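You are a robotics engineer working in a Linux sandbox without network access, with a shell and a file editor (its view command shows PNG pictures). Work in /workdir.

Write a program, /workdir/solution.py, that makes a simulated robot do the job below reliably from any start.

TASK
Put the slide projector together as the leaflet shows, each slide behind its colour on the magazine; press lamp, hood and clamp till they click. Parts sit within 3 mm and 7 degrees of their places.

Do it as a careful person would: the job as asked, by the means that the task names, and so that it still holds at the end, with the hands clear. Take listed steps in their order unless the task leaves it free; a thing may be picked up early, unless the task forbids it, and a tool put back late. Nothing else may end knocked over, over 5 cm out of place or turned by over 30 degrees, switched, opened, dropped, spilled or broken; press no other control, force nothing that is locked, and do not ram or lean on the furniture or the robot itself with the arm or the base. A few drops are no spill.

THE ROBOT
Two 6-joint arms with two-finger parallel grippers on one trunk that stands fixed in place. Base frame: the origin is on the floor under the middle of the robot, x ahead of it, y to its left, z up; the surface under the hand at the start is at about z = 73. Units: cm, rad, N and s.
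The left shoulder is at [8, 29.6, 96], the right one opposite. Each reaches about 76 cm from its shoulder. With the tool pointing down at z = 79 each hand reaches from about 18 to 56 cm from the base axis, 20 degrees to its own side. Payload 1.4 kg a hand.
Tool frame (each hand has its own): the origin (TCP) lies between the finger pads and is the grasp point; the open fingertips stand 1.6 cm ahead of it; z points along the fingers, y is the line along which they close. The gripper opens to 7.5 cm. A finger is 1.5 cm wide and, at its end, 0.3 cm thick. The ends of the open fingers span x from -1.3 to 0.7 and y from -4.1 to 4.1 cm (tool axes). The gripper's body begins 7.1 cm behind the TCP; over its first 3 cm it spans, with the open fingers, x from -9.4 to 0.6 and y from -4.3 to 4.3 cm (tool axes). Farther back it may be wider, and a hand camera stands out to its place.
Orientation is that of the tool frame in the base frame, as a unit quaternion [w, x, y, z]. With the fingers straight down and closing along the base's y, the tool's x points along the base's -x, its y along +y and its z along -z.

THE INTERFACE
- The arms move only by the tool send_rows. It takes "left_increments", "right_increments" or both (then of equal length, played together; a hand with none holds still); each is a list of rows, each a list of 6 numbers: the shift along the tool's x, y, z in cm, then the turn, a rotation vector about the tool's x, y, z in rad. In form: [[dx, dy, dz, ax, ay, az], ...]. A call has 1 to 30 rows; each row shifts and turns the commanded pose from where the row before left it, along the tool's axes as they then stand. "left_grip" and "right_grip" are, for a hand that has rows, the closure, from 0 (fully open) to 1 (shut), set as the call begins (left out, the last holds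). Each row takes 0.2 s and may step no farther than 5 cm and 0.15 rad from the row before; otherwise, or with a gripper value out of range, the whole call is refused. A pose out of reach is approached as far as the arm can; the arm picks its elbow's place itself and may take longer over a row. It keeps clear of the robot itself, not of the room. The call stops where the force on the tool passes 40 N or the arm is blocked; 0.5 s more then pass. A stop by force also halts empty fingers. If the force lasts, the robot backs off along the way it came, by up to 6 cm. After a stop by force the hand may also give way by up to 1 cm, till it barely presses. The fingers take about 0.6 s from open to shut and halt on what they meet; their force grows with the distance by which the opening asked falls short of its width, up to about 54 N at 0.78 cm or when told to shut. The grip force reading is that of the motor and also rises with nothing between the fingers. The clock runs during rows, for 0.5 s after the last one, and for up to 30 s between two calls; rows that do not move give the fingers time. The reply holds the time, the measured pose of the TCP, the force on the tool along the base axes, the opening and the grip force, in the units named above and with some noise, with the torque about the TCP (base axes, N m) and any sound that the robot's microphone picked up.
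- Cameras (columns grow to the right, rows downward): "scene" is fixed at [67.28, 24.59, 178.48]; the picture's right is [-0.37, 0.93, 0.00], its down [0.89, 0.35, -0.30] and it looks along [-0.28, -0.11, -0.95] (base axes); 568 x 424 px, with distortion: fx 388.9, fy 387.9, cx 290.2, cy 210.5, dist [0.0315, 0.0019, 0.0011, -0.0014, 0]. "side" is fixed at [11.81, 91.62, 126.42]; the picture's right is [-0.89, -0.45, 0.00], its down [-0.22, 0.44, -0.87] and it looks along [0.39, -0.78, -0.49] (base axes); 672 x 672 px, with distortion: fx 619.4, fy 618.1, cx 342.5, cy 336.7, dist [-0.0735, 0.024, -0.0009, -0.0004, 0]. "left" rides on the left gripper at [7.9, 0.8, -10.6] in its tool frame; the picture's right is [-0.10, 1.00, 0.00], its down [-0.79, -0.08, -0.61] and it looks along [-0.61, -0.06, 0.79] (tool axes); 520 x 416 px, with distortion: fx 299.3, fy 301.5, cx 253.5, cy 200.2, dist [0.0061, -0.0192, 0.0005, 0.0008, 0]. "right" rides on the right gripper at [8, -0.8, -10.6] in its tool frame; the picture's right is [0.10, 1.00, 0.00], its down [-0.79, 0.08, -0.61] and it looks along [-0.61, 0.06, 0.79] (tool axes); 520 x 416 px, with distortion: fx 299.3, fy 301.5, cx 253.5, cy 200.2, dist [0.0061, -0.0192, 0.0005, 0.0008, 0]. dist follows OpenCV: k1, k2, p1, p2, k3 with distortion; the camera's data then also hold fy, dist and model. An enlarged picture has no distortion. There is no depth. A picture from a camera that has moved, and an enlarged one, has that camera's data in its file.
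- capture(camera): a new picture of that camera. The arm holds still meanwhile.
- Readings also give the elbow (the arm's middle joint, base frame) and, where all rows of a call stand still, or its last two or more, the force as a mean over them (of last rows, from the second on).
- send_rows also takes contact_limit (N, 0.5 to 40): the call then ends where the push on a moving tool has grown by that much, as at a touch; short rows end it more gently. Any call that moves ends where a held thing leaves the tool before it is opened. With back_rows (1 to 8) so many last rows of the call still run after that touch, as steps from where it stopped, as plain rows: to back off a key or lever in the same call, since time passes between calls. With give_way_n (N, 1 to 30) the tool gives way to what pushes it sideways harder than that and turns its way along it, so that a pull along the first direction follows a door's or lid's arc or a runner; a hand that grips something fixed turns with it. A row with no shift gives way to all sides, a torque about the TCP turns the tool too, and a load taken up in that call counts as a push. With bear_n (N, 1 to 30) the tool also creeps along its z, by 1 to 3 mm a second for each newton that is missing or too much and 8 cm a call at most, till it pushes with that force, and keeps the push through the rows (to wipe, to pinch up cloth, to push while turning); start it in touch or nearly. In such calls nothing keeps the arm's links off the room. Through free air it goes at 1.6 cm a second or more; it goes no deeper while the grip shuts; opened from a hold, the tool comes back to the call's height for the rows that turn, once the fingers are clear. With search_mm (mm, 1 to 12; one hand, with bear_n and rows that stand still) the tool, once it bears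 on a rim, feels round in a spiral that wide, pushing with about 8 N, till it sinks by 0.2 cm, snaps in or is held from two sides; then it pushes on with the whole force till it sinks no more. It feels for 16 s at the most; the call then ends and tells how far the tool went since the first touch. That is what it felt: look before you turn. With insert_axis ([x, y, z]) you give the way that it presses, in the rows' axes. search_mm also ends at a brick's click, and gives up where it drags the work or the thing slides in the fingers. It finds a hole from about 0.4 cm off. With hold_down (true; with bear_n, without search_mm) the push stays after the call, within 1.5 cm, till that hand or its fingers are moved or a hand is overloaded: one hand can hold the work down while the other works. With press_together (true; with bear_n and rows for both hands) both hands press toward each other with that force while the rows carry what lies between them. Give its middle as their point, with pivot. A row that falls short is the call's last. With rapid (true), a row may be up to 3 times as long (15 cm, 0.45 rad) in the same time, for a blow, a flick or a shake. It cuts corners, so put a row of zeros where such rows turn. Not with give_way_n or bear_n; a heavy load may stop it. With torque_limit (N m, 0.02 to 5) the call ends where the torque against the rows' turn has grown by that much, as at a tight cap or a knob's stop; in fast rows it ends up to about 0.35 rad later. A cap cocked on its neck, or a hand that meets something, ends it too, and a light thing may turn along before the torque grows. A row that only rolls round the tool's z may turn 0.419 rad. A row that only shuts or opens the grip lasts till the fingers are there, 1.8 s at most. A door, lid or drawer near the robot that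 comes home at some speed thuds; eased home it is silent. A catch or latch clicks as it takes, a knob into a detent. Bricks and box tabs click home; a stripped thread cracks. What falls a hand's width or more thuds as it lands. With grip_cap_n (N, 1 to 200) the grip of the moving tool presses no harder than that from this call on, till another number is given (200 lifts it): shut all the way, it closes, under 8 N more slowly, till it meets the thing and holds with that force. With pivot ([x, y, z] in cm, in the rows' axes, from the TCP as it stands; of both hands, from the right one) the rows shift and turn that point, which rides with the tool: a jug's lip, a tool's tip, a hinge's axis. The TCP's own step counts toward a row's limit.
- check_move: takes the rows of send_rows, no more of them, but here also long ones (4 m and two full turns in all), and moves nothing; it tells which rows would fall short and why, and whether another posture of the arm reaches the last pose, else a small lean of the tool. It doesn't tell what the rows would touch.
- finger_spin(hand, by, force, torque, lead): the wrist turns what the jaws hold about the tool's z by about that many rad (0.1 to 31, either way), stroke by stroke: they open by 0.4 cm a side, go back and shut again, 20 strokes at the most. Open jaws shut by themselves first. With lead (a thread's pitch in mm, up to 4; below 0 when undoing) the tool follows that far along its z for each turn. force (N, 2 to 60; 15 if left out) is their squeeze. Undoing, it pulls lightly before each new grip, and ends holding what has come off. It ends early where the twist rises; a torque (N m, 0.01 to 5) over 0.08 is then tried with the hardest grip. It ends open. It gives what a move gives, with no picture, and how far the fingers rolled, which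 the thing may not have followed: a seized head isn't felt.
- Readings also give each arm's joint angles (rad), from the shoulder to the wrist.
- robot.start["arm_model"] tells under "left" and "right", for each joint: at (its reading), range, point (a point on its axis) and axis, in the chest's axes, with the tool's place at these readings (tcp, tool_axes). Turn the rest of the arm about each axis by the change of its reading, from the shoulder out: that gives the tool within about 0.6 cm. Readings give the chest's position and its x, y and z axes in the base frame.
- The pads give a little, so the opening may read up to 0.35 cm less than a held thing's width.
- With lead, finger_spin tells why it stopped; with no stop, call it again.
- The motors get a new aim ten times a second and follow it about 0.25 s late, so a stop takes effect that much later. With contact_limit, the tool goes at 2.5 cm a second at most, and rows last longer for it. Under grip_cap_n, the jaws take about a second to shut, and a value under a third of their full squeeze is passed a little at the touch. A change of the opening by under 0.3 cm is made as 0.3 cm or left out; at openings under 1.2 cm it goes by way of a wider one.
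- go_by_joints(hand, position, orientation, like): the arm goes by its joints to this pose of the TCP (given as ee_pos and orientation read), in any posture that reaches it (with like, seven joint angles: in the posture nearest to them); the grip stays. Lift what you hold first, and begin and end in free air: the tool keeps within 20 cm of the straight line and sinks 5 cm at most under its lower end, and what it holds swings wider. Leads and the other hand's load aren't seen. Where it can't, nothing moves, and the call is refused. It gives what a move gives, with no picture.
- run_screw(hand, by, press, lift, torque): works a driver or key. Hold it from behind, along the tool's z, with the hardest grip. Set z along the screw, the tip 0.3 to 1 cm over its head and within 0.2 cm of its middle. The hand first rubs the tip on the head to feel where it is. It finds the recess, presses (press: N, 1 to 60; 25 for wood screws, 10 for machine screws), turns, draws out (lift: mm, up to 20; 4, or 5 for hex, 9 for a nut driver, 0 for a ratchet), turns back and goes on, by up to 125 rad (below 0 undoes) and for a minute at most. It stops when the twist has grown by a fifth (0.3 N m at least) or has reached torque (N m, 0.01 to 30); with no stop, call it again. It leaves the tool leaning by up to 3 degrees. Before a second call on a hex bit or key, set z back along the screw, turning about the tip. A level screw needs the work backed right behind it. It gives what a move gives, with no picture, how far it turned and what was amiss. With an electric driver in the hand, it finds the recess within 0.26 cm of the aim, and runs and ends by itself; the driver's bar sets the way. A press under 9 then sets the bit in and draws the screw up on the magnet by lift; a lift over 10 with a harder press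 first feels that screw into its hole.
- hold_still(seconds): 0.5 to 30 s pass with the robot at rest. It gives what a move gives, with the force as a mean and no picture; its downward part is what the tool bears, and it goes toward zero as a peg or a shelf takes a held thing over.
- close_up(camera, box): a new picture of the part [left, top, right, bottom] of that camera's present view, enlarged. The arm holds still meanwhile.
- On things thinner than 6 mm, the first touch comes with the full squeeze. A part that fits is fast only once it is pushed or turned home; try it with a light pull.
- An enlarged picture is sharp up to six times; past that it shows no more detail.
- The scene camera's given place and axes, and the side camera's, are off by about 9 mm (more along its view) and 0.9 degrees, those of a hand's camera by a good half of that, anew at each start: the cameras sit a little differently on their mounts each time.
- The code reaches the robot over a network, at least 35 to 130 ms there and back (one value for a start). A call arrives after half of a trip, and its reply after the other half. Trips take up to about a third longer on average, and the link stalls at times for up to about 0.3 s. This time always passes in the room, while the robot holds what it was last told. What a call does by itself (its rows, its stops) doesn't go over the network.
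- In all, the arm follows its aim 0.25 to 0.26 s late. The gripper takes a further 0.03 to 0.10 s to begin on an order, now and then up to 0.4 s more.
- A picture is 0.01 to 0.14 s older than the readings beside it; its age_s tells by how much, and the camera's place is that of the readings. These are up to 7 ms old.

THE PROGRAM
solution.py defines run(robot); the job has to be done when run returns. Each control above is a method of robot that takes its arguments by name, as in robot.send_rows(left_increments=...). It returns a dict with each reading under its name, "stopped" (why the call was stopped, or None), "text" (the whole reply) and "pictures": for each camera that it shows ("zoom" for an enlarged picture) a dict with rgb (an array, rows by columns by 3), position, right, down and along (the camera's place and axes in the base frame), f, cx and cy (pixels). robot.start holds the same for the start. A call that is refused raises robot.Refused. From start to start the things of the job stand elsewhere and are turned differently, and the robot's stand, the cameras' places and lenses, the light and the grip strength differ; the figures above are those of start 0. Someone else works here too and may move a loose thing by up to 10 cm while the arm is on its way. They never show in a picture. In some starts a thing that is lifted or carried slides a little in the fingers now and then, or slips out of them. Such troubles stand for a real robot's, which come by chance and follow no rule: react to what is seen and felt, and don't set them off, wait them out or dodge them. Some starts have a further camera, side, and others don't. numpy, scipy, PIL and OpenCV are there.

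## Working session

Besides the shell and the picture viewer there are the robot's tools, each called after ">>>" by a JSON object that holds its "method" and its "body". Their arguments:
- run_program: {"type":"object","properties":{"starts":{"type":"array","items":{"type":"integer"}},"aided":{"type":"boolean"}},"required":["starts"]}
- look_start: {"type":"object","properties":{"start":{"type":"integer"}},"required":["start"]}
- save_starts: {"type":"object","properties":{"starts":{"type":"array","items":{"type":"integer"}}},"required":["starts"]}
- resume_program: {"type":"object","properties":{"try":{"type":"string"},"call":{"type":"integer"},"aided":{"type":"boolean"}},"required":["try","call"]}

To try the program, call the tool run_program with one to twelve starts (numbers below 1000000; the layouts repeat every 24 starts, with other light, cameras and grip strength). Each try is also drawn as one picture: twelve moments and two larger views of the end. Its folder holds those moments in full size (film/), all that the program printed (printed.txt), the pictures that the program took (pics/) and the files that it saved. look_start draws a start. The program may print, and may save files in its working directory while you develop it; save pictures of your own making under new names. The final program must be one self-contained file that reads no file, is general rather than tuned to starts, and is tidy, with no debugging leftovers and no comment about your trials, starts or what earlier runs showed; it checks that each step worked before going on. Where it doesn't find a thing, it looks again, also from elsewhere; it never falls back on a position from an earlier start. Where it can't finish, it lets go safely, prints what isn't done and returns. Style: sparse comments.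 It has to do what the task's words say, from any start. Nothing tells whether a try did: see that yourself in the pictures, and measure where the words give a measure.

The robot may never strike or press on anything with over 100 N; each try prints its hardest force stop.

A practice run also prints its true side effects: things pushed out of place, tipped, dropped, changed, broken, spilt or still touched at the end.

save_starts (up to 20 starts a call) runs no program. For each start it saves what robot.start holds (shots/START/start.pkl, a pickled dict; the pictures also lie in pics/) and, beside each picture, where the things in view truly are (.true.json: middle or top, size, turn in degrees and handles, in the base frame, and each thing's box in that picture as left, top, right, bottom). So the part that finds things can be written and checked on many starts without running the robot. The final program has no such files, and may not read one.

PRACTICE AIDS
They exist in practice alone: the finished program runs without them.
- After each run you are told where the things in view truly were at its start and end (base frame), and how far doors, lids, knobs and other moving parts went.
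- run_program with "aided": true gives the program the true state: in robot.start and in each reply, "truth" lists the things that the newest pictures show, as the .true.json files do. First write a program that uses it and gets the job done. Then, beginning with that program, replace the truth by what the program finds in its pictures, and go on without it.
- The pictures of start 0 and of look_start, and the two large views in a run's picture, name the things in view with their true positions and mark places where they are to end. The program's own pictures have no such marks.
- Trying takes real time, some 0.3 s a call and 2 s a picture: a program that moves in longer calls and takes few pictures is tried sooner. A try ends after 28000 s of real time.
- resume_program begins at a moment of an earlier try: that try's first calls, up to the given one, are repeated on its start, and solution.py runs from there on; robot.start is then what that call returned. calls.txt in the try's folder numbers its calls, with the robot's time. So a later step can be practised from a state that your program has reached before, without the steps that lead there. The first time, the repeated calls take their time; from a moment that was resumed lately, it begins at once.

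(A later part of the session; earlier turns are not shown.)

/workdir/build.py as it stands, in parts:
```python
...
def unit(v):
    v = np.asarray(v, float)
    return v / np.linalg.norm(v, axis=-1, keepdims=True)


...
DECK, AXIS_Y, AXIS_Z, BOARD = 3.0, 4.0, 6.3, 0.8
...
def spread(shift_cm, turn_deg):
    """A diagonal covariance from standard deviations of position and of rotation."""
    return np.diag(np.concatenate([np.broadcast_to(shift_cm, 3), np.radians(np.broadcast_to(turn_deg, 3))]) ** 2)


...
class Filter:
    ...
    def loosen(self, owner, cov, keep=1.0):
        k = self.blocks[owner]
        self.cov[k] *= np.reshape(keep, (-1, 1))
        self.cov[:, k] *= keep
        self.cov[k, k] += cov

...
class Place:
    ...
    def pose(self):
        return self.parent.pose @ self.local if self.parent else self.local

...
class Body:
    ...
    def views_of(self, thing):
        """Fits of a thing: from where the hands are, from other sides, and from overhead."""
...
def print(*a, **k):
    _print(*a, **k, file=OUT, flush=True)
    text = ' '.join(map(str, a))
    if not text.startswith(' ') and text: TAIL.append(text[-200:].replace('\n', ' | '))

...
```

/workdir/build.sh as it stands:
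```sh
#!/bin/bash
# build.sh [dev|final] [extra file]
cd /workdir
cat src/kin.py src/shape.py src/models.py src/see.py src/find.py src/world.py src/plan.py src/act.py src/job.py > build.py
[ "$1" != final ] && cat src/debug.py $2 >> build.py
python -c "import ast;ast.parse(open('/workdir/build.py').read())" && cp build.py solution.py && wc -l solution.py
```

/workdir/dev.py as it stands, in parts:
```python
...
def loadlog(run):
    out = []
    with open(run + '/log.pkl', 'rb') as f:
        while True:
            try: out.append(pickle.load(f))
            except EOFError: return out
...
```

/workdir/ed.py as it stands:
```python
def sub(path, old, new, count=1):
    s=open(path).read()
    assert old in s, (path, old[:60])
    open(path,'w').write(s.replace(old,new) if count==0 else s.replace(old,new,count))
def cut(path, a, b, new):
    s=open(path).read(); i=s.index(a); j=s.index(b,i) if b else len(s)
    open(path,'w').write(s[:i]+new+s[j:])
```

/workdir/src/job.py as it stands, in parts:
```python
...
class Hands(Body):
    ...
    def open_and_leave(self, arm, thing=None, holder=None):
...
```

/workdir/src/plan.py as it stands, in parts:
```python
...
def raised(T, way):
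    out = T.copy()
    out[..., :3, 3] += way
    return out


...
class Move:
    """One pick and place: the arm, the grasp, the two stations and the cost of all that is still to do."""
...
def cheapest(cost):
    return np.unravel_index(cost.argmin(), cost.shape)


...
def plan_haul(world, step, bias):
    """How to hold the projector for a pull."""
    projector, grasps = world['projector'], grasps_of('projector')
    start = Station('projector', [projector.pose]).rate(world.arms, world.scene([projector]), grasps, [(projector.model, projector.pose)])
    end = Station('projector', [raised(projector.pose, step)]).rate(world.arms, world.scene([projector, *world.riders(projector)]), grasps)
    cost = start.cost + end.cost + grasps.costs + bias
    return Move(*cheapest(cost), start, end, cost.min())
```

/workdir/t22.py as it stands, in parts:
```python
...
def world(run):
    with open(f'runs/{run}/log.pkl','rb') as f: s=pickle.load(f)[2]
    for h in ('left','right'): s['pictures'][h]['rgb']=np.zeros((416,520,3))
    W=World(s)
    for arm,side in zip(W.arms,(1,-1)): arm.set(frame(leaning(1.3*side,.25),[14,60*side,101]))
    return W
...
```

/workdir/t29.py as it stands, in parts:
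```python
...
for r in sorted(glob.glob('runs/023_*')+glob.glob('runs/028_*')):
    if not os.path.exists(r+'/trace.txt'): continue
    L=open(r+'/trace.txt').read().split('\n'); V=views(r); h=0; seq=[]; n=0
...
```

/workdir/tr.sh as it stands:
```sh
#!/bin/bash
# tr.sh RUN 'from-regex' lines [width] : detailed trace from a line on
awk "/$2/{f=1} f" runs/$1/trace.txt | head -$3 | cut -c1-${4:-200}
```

```bash
cd /workdir && export OMP_NUM_THREADS=1 OPENBLAS_NUM_THREADS=1 && sed -i "s#os.path.exists(r+'/trace.txt')#os.path.exists(r+'/views.pkl')#" t29.py && python t29.py
```

```text
023_start51 [-4.9 -1. ] yaw0 -91 turned -4.3 model -7.9
023_start64 [-5.1  0.3] yaw0 -92 turned -0.1 model -6.2
023_start65 [-6.2 -1.1] yaw0 -91 turned -4.9 model -10.0
023_start66 [-8.6 -2.7] yaw0 -93 turned -3.9 model -16.6
023_start68 [-2.4 -3.4] yaw0 161 turned -5.1 model 2.2
023_start69 [-6.1  0. ] yaw0 -99 turned -0.6 model -9.1
023_start71 [-4.6  3. ] yaw0 -172 turned 1.2 model -11.7
028_start77 [-4.8 -0.3] yaw0 -92 turned -2.9 model -6.9
028_start77 [-12.2  -3.5] yaw0 -95 turned 0.1 model -24.3
028_start85 [-2.8 -0.8] yaw0 24 turned 5.0 model 5.6
028_start88 [-6.6 -1.4] yaw0 -92 turned 0.3 model -11.3
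028_start90 [-9.1 -1.4] yaw0 -92 turned -7.7 model -14.9
028_start93 [-3.6 -1.7] yaw0 -99 turned -0.2 model -7.9
028_start93 [-4.1 -2.7] yaw0 -98 turned 3.0 model -10.1
028_start94 [-6.2 -1.6] yaw0 -97 turned -6.5 model -11.7
028_start94 [-3.6 -0.5] yaw0 -104 turned -1.6 model -6.4
028_start95 [-3.9  3.1] yaw0 -172 turned 1.0 model -10.3
```

```bash
cd /workdir && sed -n '/def bring_near/,/def deliver/p' runs/028_start77/solution.py | sed -n 11,26p; ./tr.sh 029_start94 'close_on' 14 150; sed -n '/^def moved/,/^$/p' src/*.py; ls runs/029_start77/film
```

```text
            return
        arm = self.arms[move.a]
        self.close_on(projector, move, 50)
        start, force = arm.pose, 10.0
        with suppress(Trouble):
            self.send(arm, paced([arm.aim, *[pushing(arm, raised(start, s * step), force * unit(step)) for s in np.linspace(0, 1, 6)]], 0.7))
            while (rest := (step - (arm.pose - start)[:3, 3]) @ unit(step)) > 0.8 and force < 32 and -arm.force @ unit(step) < 22:
                force += np.clip(2.5 * rest, 1.5, 5)
                self.send(arm, paced([arm.aim, pushing(arm, raised(start, step), force * unit(step))], 0.7))
        projector.local = raised(projector.pose, (arm.pose - start)[:3, 3] * [1, 1, 0])
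        world.filter.loosen(projector, spread([0.6, 0.6, 0], [0, 0, 4]))
        self.open_and_leave(arm)
        if sum(f.good for f in islice(self.views_of(projector), 2)) < 2:
            self.survey()

    def deliver(self, thing):
  close_on (call 30)
    #31 t=59.0 l n=9 [60.83, -0.12, 86.95] F[-2.6, 1.7, -0.4] op=4.0/0.1 
    #32 t=62.8 l n=16 [61.66, -0.38, 84.6] F[-0.9, 0.7, 0.2] op=1.69/0.0 
    @33 l   lens 0.70/69/c0 d=0.32,0.3;  *projector 0.64/847/c0 d=0.07,0.2
    #34 t=67.8 l n=20 [62.97, -0.69, 82.27] F[-3.0, 1.8, -0.5] op=1.69/0.0 
    #35 t=69.0 l n=2 [62.96, -0.67, 82.29] F[0.6, -1.0, 0.3] op=0.79/45.2 
    #36 t=73.8 l n=30 [49.35, -1.97, 79.29] F[0.9, -1.4, -0.8] op=0.0/0.2 stopped in row 22 (left hand): the held thing left the tool; the commanded p
  open_and_leave (call 36)
    #37 t=74.7 l n=1 [49.31, -1.95, 79.25] F[-0.2, -0.1, -0.5] op=0.0/0.1 
    #38 t=75.9 l n=2 [49.38, -2.07, 79.29] F[0.4, -0.6, 0.6] op=0.6/0.0 
    #39 t=79.5 l n=15 [48.58, -1.9, 80.71] F[-1.7, 1.6, 0.4] op=0.6/0.0 
    #40 t=81.3 l n=6 [47.37, -1.88, 86.55] F[1.0, -1.5, -0.5] op=0.6/0.1 
    #41 t=83.8 l n=9 [43.21, -1.06, 85.08] F[0.3, 0.1, 0.1] op=7.46/0.1 
    @42 l   slide tra 0.70/143/c0 d=0.09,0.1;   optics tr 0.57/121/c0 d=0.06,0.1;  *projector 0.59/900/c5 d=8.11,5.0
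def moved(T, delta):
    """T shifted by delta[:3] and turned about its own origin by delta[3:], both in the base's axes."""
    return frame(rot(delta[3:]) @ T[:3, :3], T[:3, 3] + delta[:3])

00_0s.png
01_8s.png
02_24s.png
03_39s.png
04_51s.png
05_67s.png
06_82s.png
07_99s.png
08_108s.png
09_125s.png
10_141s.png
11_156s.png
```

```bash
cd /workdir && ls runs/029_start90/film runs/029_start94/film | tr '\n' ' '; awk '/plan_haul/{h=1} /plan_pick|plan_place/{h=0} h&&/op=(0\.[5-9][0-9]*|6\.[0-9]*)\/[3-5][0-9]|left the tool/{s=$0; sub(/^ +/,"",s); sub(/stopped.*/,"SLIP",s); print s}' runs/028_start94/trace.txt runs/028_start90/trace.txt; python - <<'EOF'
from dev import loadlog
L=loadlog('/workdir/runs/029_start94')
print(L[36][2]['text'][:1500])
EOF
```

```text
runs/029_start90/film: 00_0s.png 01_21s.png 02_35s.png 03_59s.png 04_73s.png 05_93s.png 06_100s.png 07_123s.png 08_137s.png 09_169s.png 10_191s.png 11_214s.png  runs/029_start94/film: 00_0s.png 01_7s.png 02_32s.png 03_45s.png 04_63s.png 05_75s.png 06_94s.png 07_106s.png 08_127s.png 09_148s.png 10_176s.png 11_192s.png #33 t=68.5 l n=2 [62.94, -0.72, 82.25] F[-1.5, 0.6, -0.2] op=0.79/44.9 
#34 t=74.1 l n=26 [47.97, -4.75, 79.2] F[0.2, 0.9, -0.3] op=0.0/0.0 SLIP
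#123 t=288.8 l n=2 [56.92, -1.72, 82.47] F[-1.5, 0.6, 0.5] op=0.79/45.7 
#124 t=292.6 l n=16 [53.71, -2.3, 82.32] F[11.3, 0.6, 0.1] op=0.79/48.3 
#125 t=294.1 l n=4 [52.72, -2.47, 82.27] F[13.4, 0.9, 1.6] op=0.79/48.0 
#126 t=295.1 l n=2 [52.41, -2.57, 82.28] F[15.0, 2.2, 1.1] op=0.79/48.6 
#127 t=297.3 l n=8 [52.93, -2.25, 82.42] F[0.2, 2.1, -0.3] op=0.79/48.0 
#35 t=74.1 l n=2 [55.35, 13.69, 82.24] F[-2.4, 1.1, 0.6] op=0.79/49.4 
#36 t=79.5 l n=24 [47.36, 12.67, 81.92] F[12.5, -0.1, -0.6] op=0.86/49.9 
#37 t=80.9 l n=4 [46.32, 12.69, 81.94] F[12.7, -2.0, 1.5] op=0.84/50.7 
#38 t=82.3 l n=4 [45.58, 12.61, 81.98] F[13.0, 0.8, 3.4] op=0.84/49.9 
#39 t=83.4 l n=3 [45.07, 12.61, 81.95] F[13.9, 1.2, 3.6] op=0.84/50.0 
#40 t=86.0 l n=10 [45.65, 12.67, 82.16] F[4.9, 0.3, 0.3] op=0.79/49.7 
clock: 73.8
left_ee_pos: [49.35, -1.97, 79.29]
left_orientation: [0.398, 0.08, 0.914, 0.008]
left_wrist_force: [0.9, -1.4, -0.8]
left_moment: [0.01, -0.03, 0.01]
left_opening: 0.0
left_grasp_force: 0.2
left_joint angles: [0.75, 0.82, 0.0, 1.602, 0.026, 2.051, 0.4]
left_elbow: [21.58, 15.52, 113.98]
right_ee_pos: [13.93, -61.17, 101.03]
right_orientation: [0.118, 0.605, 0.784, -0.073]
right_wrist_force: [0.9, -0.5, 0.0]
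right_moment: [-0.02, 0.03, 0.0]
right_opening: 7.5
right_grasp_force: 0.2
right_joint angles: [-1.337, 0.105, 0.0, 1.583, 1.176, 1.536, -0.019]
right_elbow: [7.09, -34.61, 122.3]
left joints allow a turn about the tool's z of: [2.443, -1.571]
chest position: [0.0, -0.0, 96.0]
chest axes: [[1.0, 0.0, 0.0], [0.0, 1.0, 0.0], [0.0, 0.0, 1.0]]
stopped in row 22 (left hand): the held thing left the tool; the commanded pose is now the measured one
```

```bash
cd /workdir; for r in runs/01[7-9]_* runs/02[0-8]_*; do [ -f $r/trace.txt ] && { n=$(grep -c 'left the tool' $r/trace.txt); m=$(grep -c 'slipped out' $r/trace.txt); s=$(grep -c 'has slid' $r/trace.txt); t=$(grep -c 'thud' $r/trace.txt); [ $((n+m+s+t)) -gt 0 ] && echo "$r left=$n slipped=$m slid=$s thud=$t $(grep 'slipped out' $r/trace.txt | awk '{print $2}' | tr '\n' ' ')"; }; done
```

```text
runs/017_start8 left=2 slipped=0 slid=0 thud=0 
runs/020_start2 left=0 slipped=0 slid=7 thud=1 
runs/020_start3 left=0 slipped=0 slid=1 thud=0 
runs/022_start55 left=1 slipped=1 slid=0 thud=0 lens 
runs/022_start57 left=3 slipped=1 slid=0 thud=1 clamp 
runs/022_start58 left=1 slipped=0 slid=0 thud=0 
runs/023_start51 left=1 slipped=1 slid=0 thud=0 clamp 
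runs/023_start65 left=1 slipped=1 slid=0 thud=0 hood 
runs/023_start66 left=2 slipped=0 slid=0 thud=0 
runs/028_start77 left=0 slipped=0 slid=2 thud=0 
runs/028_start93 left=1 slipped=0 slid=1 thud=0 
runs/028_start94 left=1 slipped=0 slid=0 thud=0 
```

```bash
cd /workdir && for r in 017_start8 022_start55 022_start57 022_start58 023_start51 023_start65 023_start66 028_start93; do echo "-- $r"; awk '/ == /{p=$2 $3} /plan_(haul|pick|place)/{q=$1 " " $4} /#[0-9]+ t=/{ if ($0~/left the tool/) {s=$0; sub(/stopped.*/,"",s); l=last; sub(/^ +/,"",l); sub(/^ +/,"",s); print p, q, "|", substr(l,1,85), "=>", s}; last=$0}' runs/$r/trace.txt; done
```

```text
-- 017_start8
  | #34 t=83.2 l n=3 [36.15, 12.88, 77.29] F[-0.4, 0.4, -1.0] op=2.12/31.1  => #35 t=85.4 l n=8 [36.13, 13.06, 85.9] F[-1.6, 1.0, 0.1] op=0.0/16.7 
-- 022_start55
lens(call plan_pick w=3.82 | #399 t=821.4 l n=4 [48.41, -6.83, 78.26] F[-0.9, 0.5, -1.5] op=3.65/28.9  => #400 t=824.6 l n=9 [48.45, -6.8, 85.67] F[0.3, -0.3, 0.6] op=0.0/38.7 
-- 022_start57
lamp(call plan_haul w=6.40 | #27 t=65.9 l n=2 [53.01, 15.16, 81.73] F[2.7, -1.3, 0.5] op=6.38/47.6  => #28 t=72.3 l n=21 [47.69, 6.82, 82.37] F[1.5, -1.4, 0.1] op=0.0/24.9 
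clamp(call plan_pick w=5.38 | #320 t=684.3 r n=3 [61.07, -20.35, 77.96] F[4.0, -0.8, -0.8] op=5.16/29.1  => #321 t=687.3 r n=8 [61.0, -20.29, 86.22] F[-2.9, 0.1, -0.4] op=2.16/0.0 
red(call plan_place w=4.92 | #810 t=1916.3 l n=28 [39.85, -17.87, 89.97] F[0.5, -0.6, -0.2] op=4.92/28.2  => #812 t=1919.5 l n=20 [45.62, -8.92, 93.15] F[-1.4, 1.6, -0.1] op=2.56/0.0 
-- 022_start58
lamp(call plan_haul w=6.40 | #32 t=76.2 l n=20 [49.71, 5.16, 81.96] F[7.1, 2.6, -0.9] op=6.08/47.7  => #33 t=77.7 l n=2 [44.19, 1.6, 82.07] F[-0.2, -0.9, -0.1] op=0.0/39.7 
-- 023_start51
clamp(call plan_pick w=3.77 | #293 t=660.2 r n=3 [65.08, -19.46, 78.27] F[-0.8, -0.1, -0.9] op=3.64/26.3  => #294 t=663.1 r n=9 [64.98, -19.6, 82.53] F[-0.3, 0.2, -0.6] op=0.0/0.0 
-- 023_start65
hood(call plan_pick w=2.90 | #221 t=500.2 l n=4 [60.83, 43.14, 85.51] F[3.6, 1.0, -1.5] op=2.97/26.5  => #222 t=503.1 l n=8 [61.07, 43.45, 93.04] F[-2.0, -0.9, -0.7] op=0.0/25.8 
-- 023_start66
hood(call plan_pick w=2.90 | #273 t=624.3 l n=14 [70.53, 49.75, 81.49] F[-0.1, -0.2, -0.3] op=7.5/0.0  => #274 t=628.1 l n=2 [70.99, 50.27, 83.16] F[1.8, 0.6, -0.4] op=0.0/38.1 
-- 028_start93
lamp(call plan_haul w=0.80 | #31 t=67.7 r n=2 [52.14, -0.16, 83.58] F[-0.1, 1.1, -0.5] op=0.8/46.0  => #32 t=72.6 r n=21 [38.12, 0.41, 81.29] F[1.1, 1.7, -0.2] op=0.0/0.0 
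```

```bash
cd /workdir && export OMP_NUM_THREADS=1 OPENBLAS_NUM_THREADS=1 && python - <<'EOF'
from ed import *
sub('src/plan.py',"""    cost = start.cost + end.cost + grasps.costs + bias
    return Move(*cheapest(cost), start, end, cost.min())""","""    ahead = (grasps.poses[:, 1, 3] + 0.75 * grasps.poses[:, 1, 2] - AXIS_Y) * (projector.pose[:3, 1] @ unit(step))
    cost = start.cost + end.cost + grasps.costs + bias + 0.15 * np.maximum(ahead + 0.5, 0) ** 2
    return Move(*cheapest(cost), start, end, cost.min())""")
sub('src/plan.py','"""How to hold the projector for a pull."""','"""How to hold the projector for a pull, away from the edge that the fingers could creep off."""')
sub('src/job.py',"""        projector.local = raised(projector.pose, (arm.pose - start)[:3, 3] * [1, 1, 0])
        world.filter.loosen(projector, spread([0.6, 0.6, 0], [0, 0, 4]))
        self.open_and_leave(arm)
        if sum(f.good for f in islice(self.views_of(projector), 2)) < 2:""","""        projector.local, slipped = raised(projector.pose, (arm.pose - start)[:3, 3] * [1, 1, 0]), arm.opening < 0.4
        world.filter.loosen(projector, spread([0.6, 0.6, 0], [0, 0, 4]))
        self.open_and_leave(arm)
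        if slipped or sum(f.good for f in islice(self.views_of(projector), 2)) < 2:""")
EOF
./build.sh dev && python chk.py; ./brief.sh 028_start86 | head -24;  grep -n 'condenser\|hood' runs/028_start86/trace.txt | head -24 | grep -o '@[0-9]* [a-z]*\|condenser[!?]* [0-9./c]* d=[0-9.,]*\|hood[!?]* [0-9./c]* d=[0-9.,]*' | tr '\n' ' ' | sed 's/@/\n@/g'
```

```text
2667 solution.py
undefined set()
unused {'__getattr__', '__getitem__'}
 found missing []
 == lamp (call 25, t=47.1)
  plan_haul R g=33 w=0.80 cost=1.20 skew=0 tilts 45>45 via [48.58 -3.43 72.99] up [0. 0. 1.] 0.1s
  plan_pick L g=421 w=2.20 cost=2.40 skew=0 tilts 58>45  0.7s
  plan_place L g=0 w=2.09 cost=0.48 skew=0 tilts 0>44  0.5s
  in_seat True [0.07 0.2  0.18] [-8.09  4.07  3.2 ]
  clicked True
  in_seat True [0.01 0.11 0.17] [-8.1   4.    3.11]
 == mirror (call 74, t=159.8)
  plan_pick L g=1177 w=5.00 cost=1.16 skew=0 tilts 0>0  0.2s
  plan_place L g=0 w=4.92 cost=0.01 skew=0 tilts 0>11  0.1s
  in_seat True [ 0.02 -0.04  0.39] [-11.     3.98   6.26]
 == condenser 1 (call 100, t=209.4)
  plan_pick L g=475 w=5.00 cost=0.39 skew=0 tilts 22>23  0.3s
the condenser 1 is not where it was
found hood[58.9 23.1 78.1] condenser 2[42.4 38.7 74.6] condenser 1[54.  35.5 74.7] missing []
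  plan_pick L g=3978 w=5.00 cost=2.68 skew=0 tilts 22>68  0.1s
  plan_place L g=0 w=4.92 cost=1.50 skew=0 tilts 0>68  0.1s
  in_seat True [ 0.01 -0.02  0.99] [-5.    4.    6.28]
 == condenser 2 (call 142, t=292.1)
  plan_pick L g=3498 w=5.00 cost=2.57 skew=0 tilts 24>68  0.1s
  plan_pick L g=1211 w=5.00 cost=5.31 skew=0 tilts 49>38 via [53.  38.  76.3] up [ 0.  0. -1.] 4.8s
  plan_place L g=0 w=4.90 cost=3.61 skew=0 tilts 0>39 via [53.  38.  76.3] up [ 0.  0. -1.] 1.8s
  plan_pick L g=246 w=5.00 cost=0.41 skew=0 tilts 23>23  0.1s

@14 l hood 0.76/149/c1 d=0.12,0.3 
@16 l hood 0.88/52/c0 d=0.03,0.1 
@18 l hood 0.72/373/c1 d=0.10,0.1 condenser 0.52/164/c1 d=0.19,0.4 condenser 0.72/75/c0 d=0.09,0.1 
@21 r hood 0.77/90/c1 d=0.06,0.1 
@23 r hood 0.75/167/c1 d=0.04,0.0 condenser 0.73/63/c0 d=0.02,0.1 condenser 0.59/48/c1 d=0.13,0.2 
@28 r hood 0.70/190/c1 d=0.31,0.1 
@31 l hood 0.87/46/c2 d=0.14,0.1 
@34 l hood 0.59/70/c1 d=0.07,0.2 
@37 l hood 0.78/338/c2 d=0.12,0.1 
@42 l hood 0.64/263/c1 d=0.06,0.1 
@76 l condenser 0.57/133/c1 d=0.12,0.9 condenser 0.72/91/c2 d=0.12,0.5 
@78 l condenser 0.71/98/c1 d=0.04,0.2 condenser 0.52/74/c0 d=0.02,0.3 
@84 l hood!! 0.78/141/c32 d=0.00,0.0 condenser!! 0.14/156/c7 d=0.00,0.0 condenser!! 0.24/121/c10 d=0.00,0.0 
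@88 r hood!! 0.34/140/c2 d=0.00,0.0 condenser!! 0.10/94/c0 d=0.00,0.0 condenser!! 0.14/75/c4 d=0.00,0.0 
@92 r hood!! 0.33/137/c1 d=0.00,0.0 condenser!! 0.11/58/c0 d=0.00,0.0 
@100 r hood!! 0.32/131/c1 d=0.00,0.0 condenser!! 0.10/66/c0 d=0.00,0.0 condenser!! 0.16/45/c0 d=0.00,0.0 
@102 l condenser!! 0.14/70/c10 d=0.00,0.0 condenser!! 0.10/262/c0 d=0.00,0.0 
@104 l condenser!! 0.09/79/c0 d=0.00,0.0 condenser!! 0.19/118/c4 d=0.00,0.0 
@117 l condenser 0.54/242/c1 d=0.33,0.8 
@119 l condenser 0.55/242/c0 d=0.01,0.4 
@124 l condenser 0.60/214/c0 d=0.05,0.4 
```

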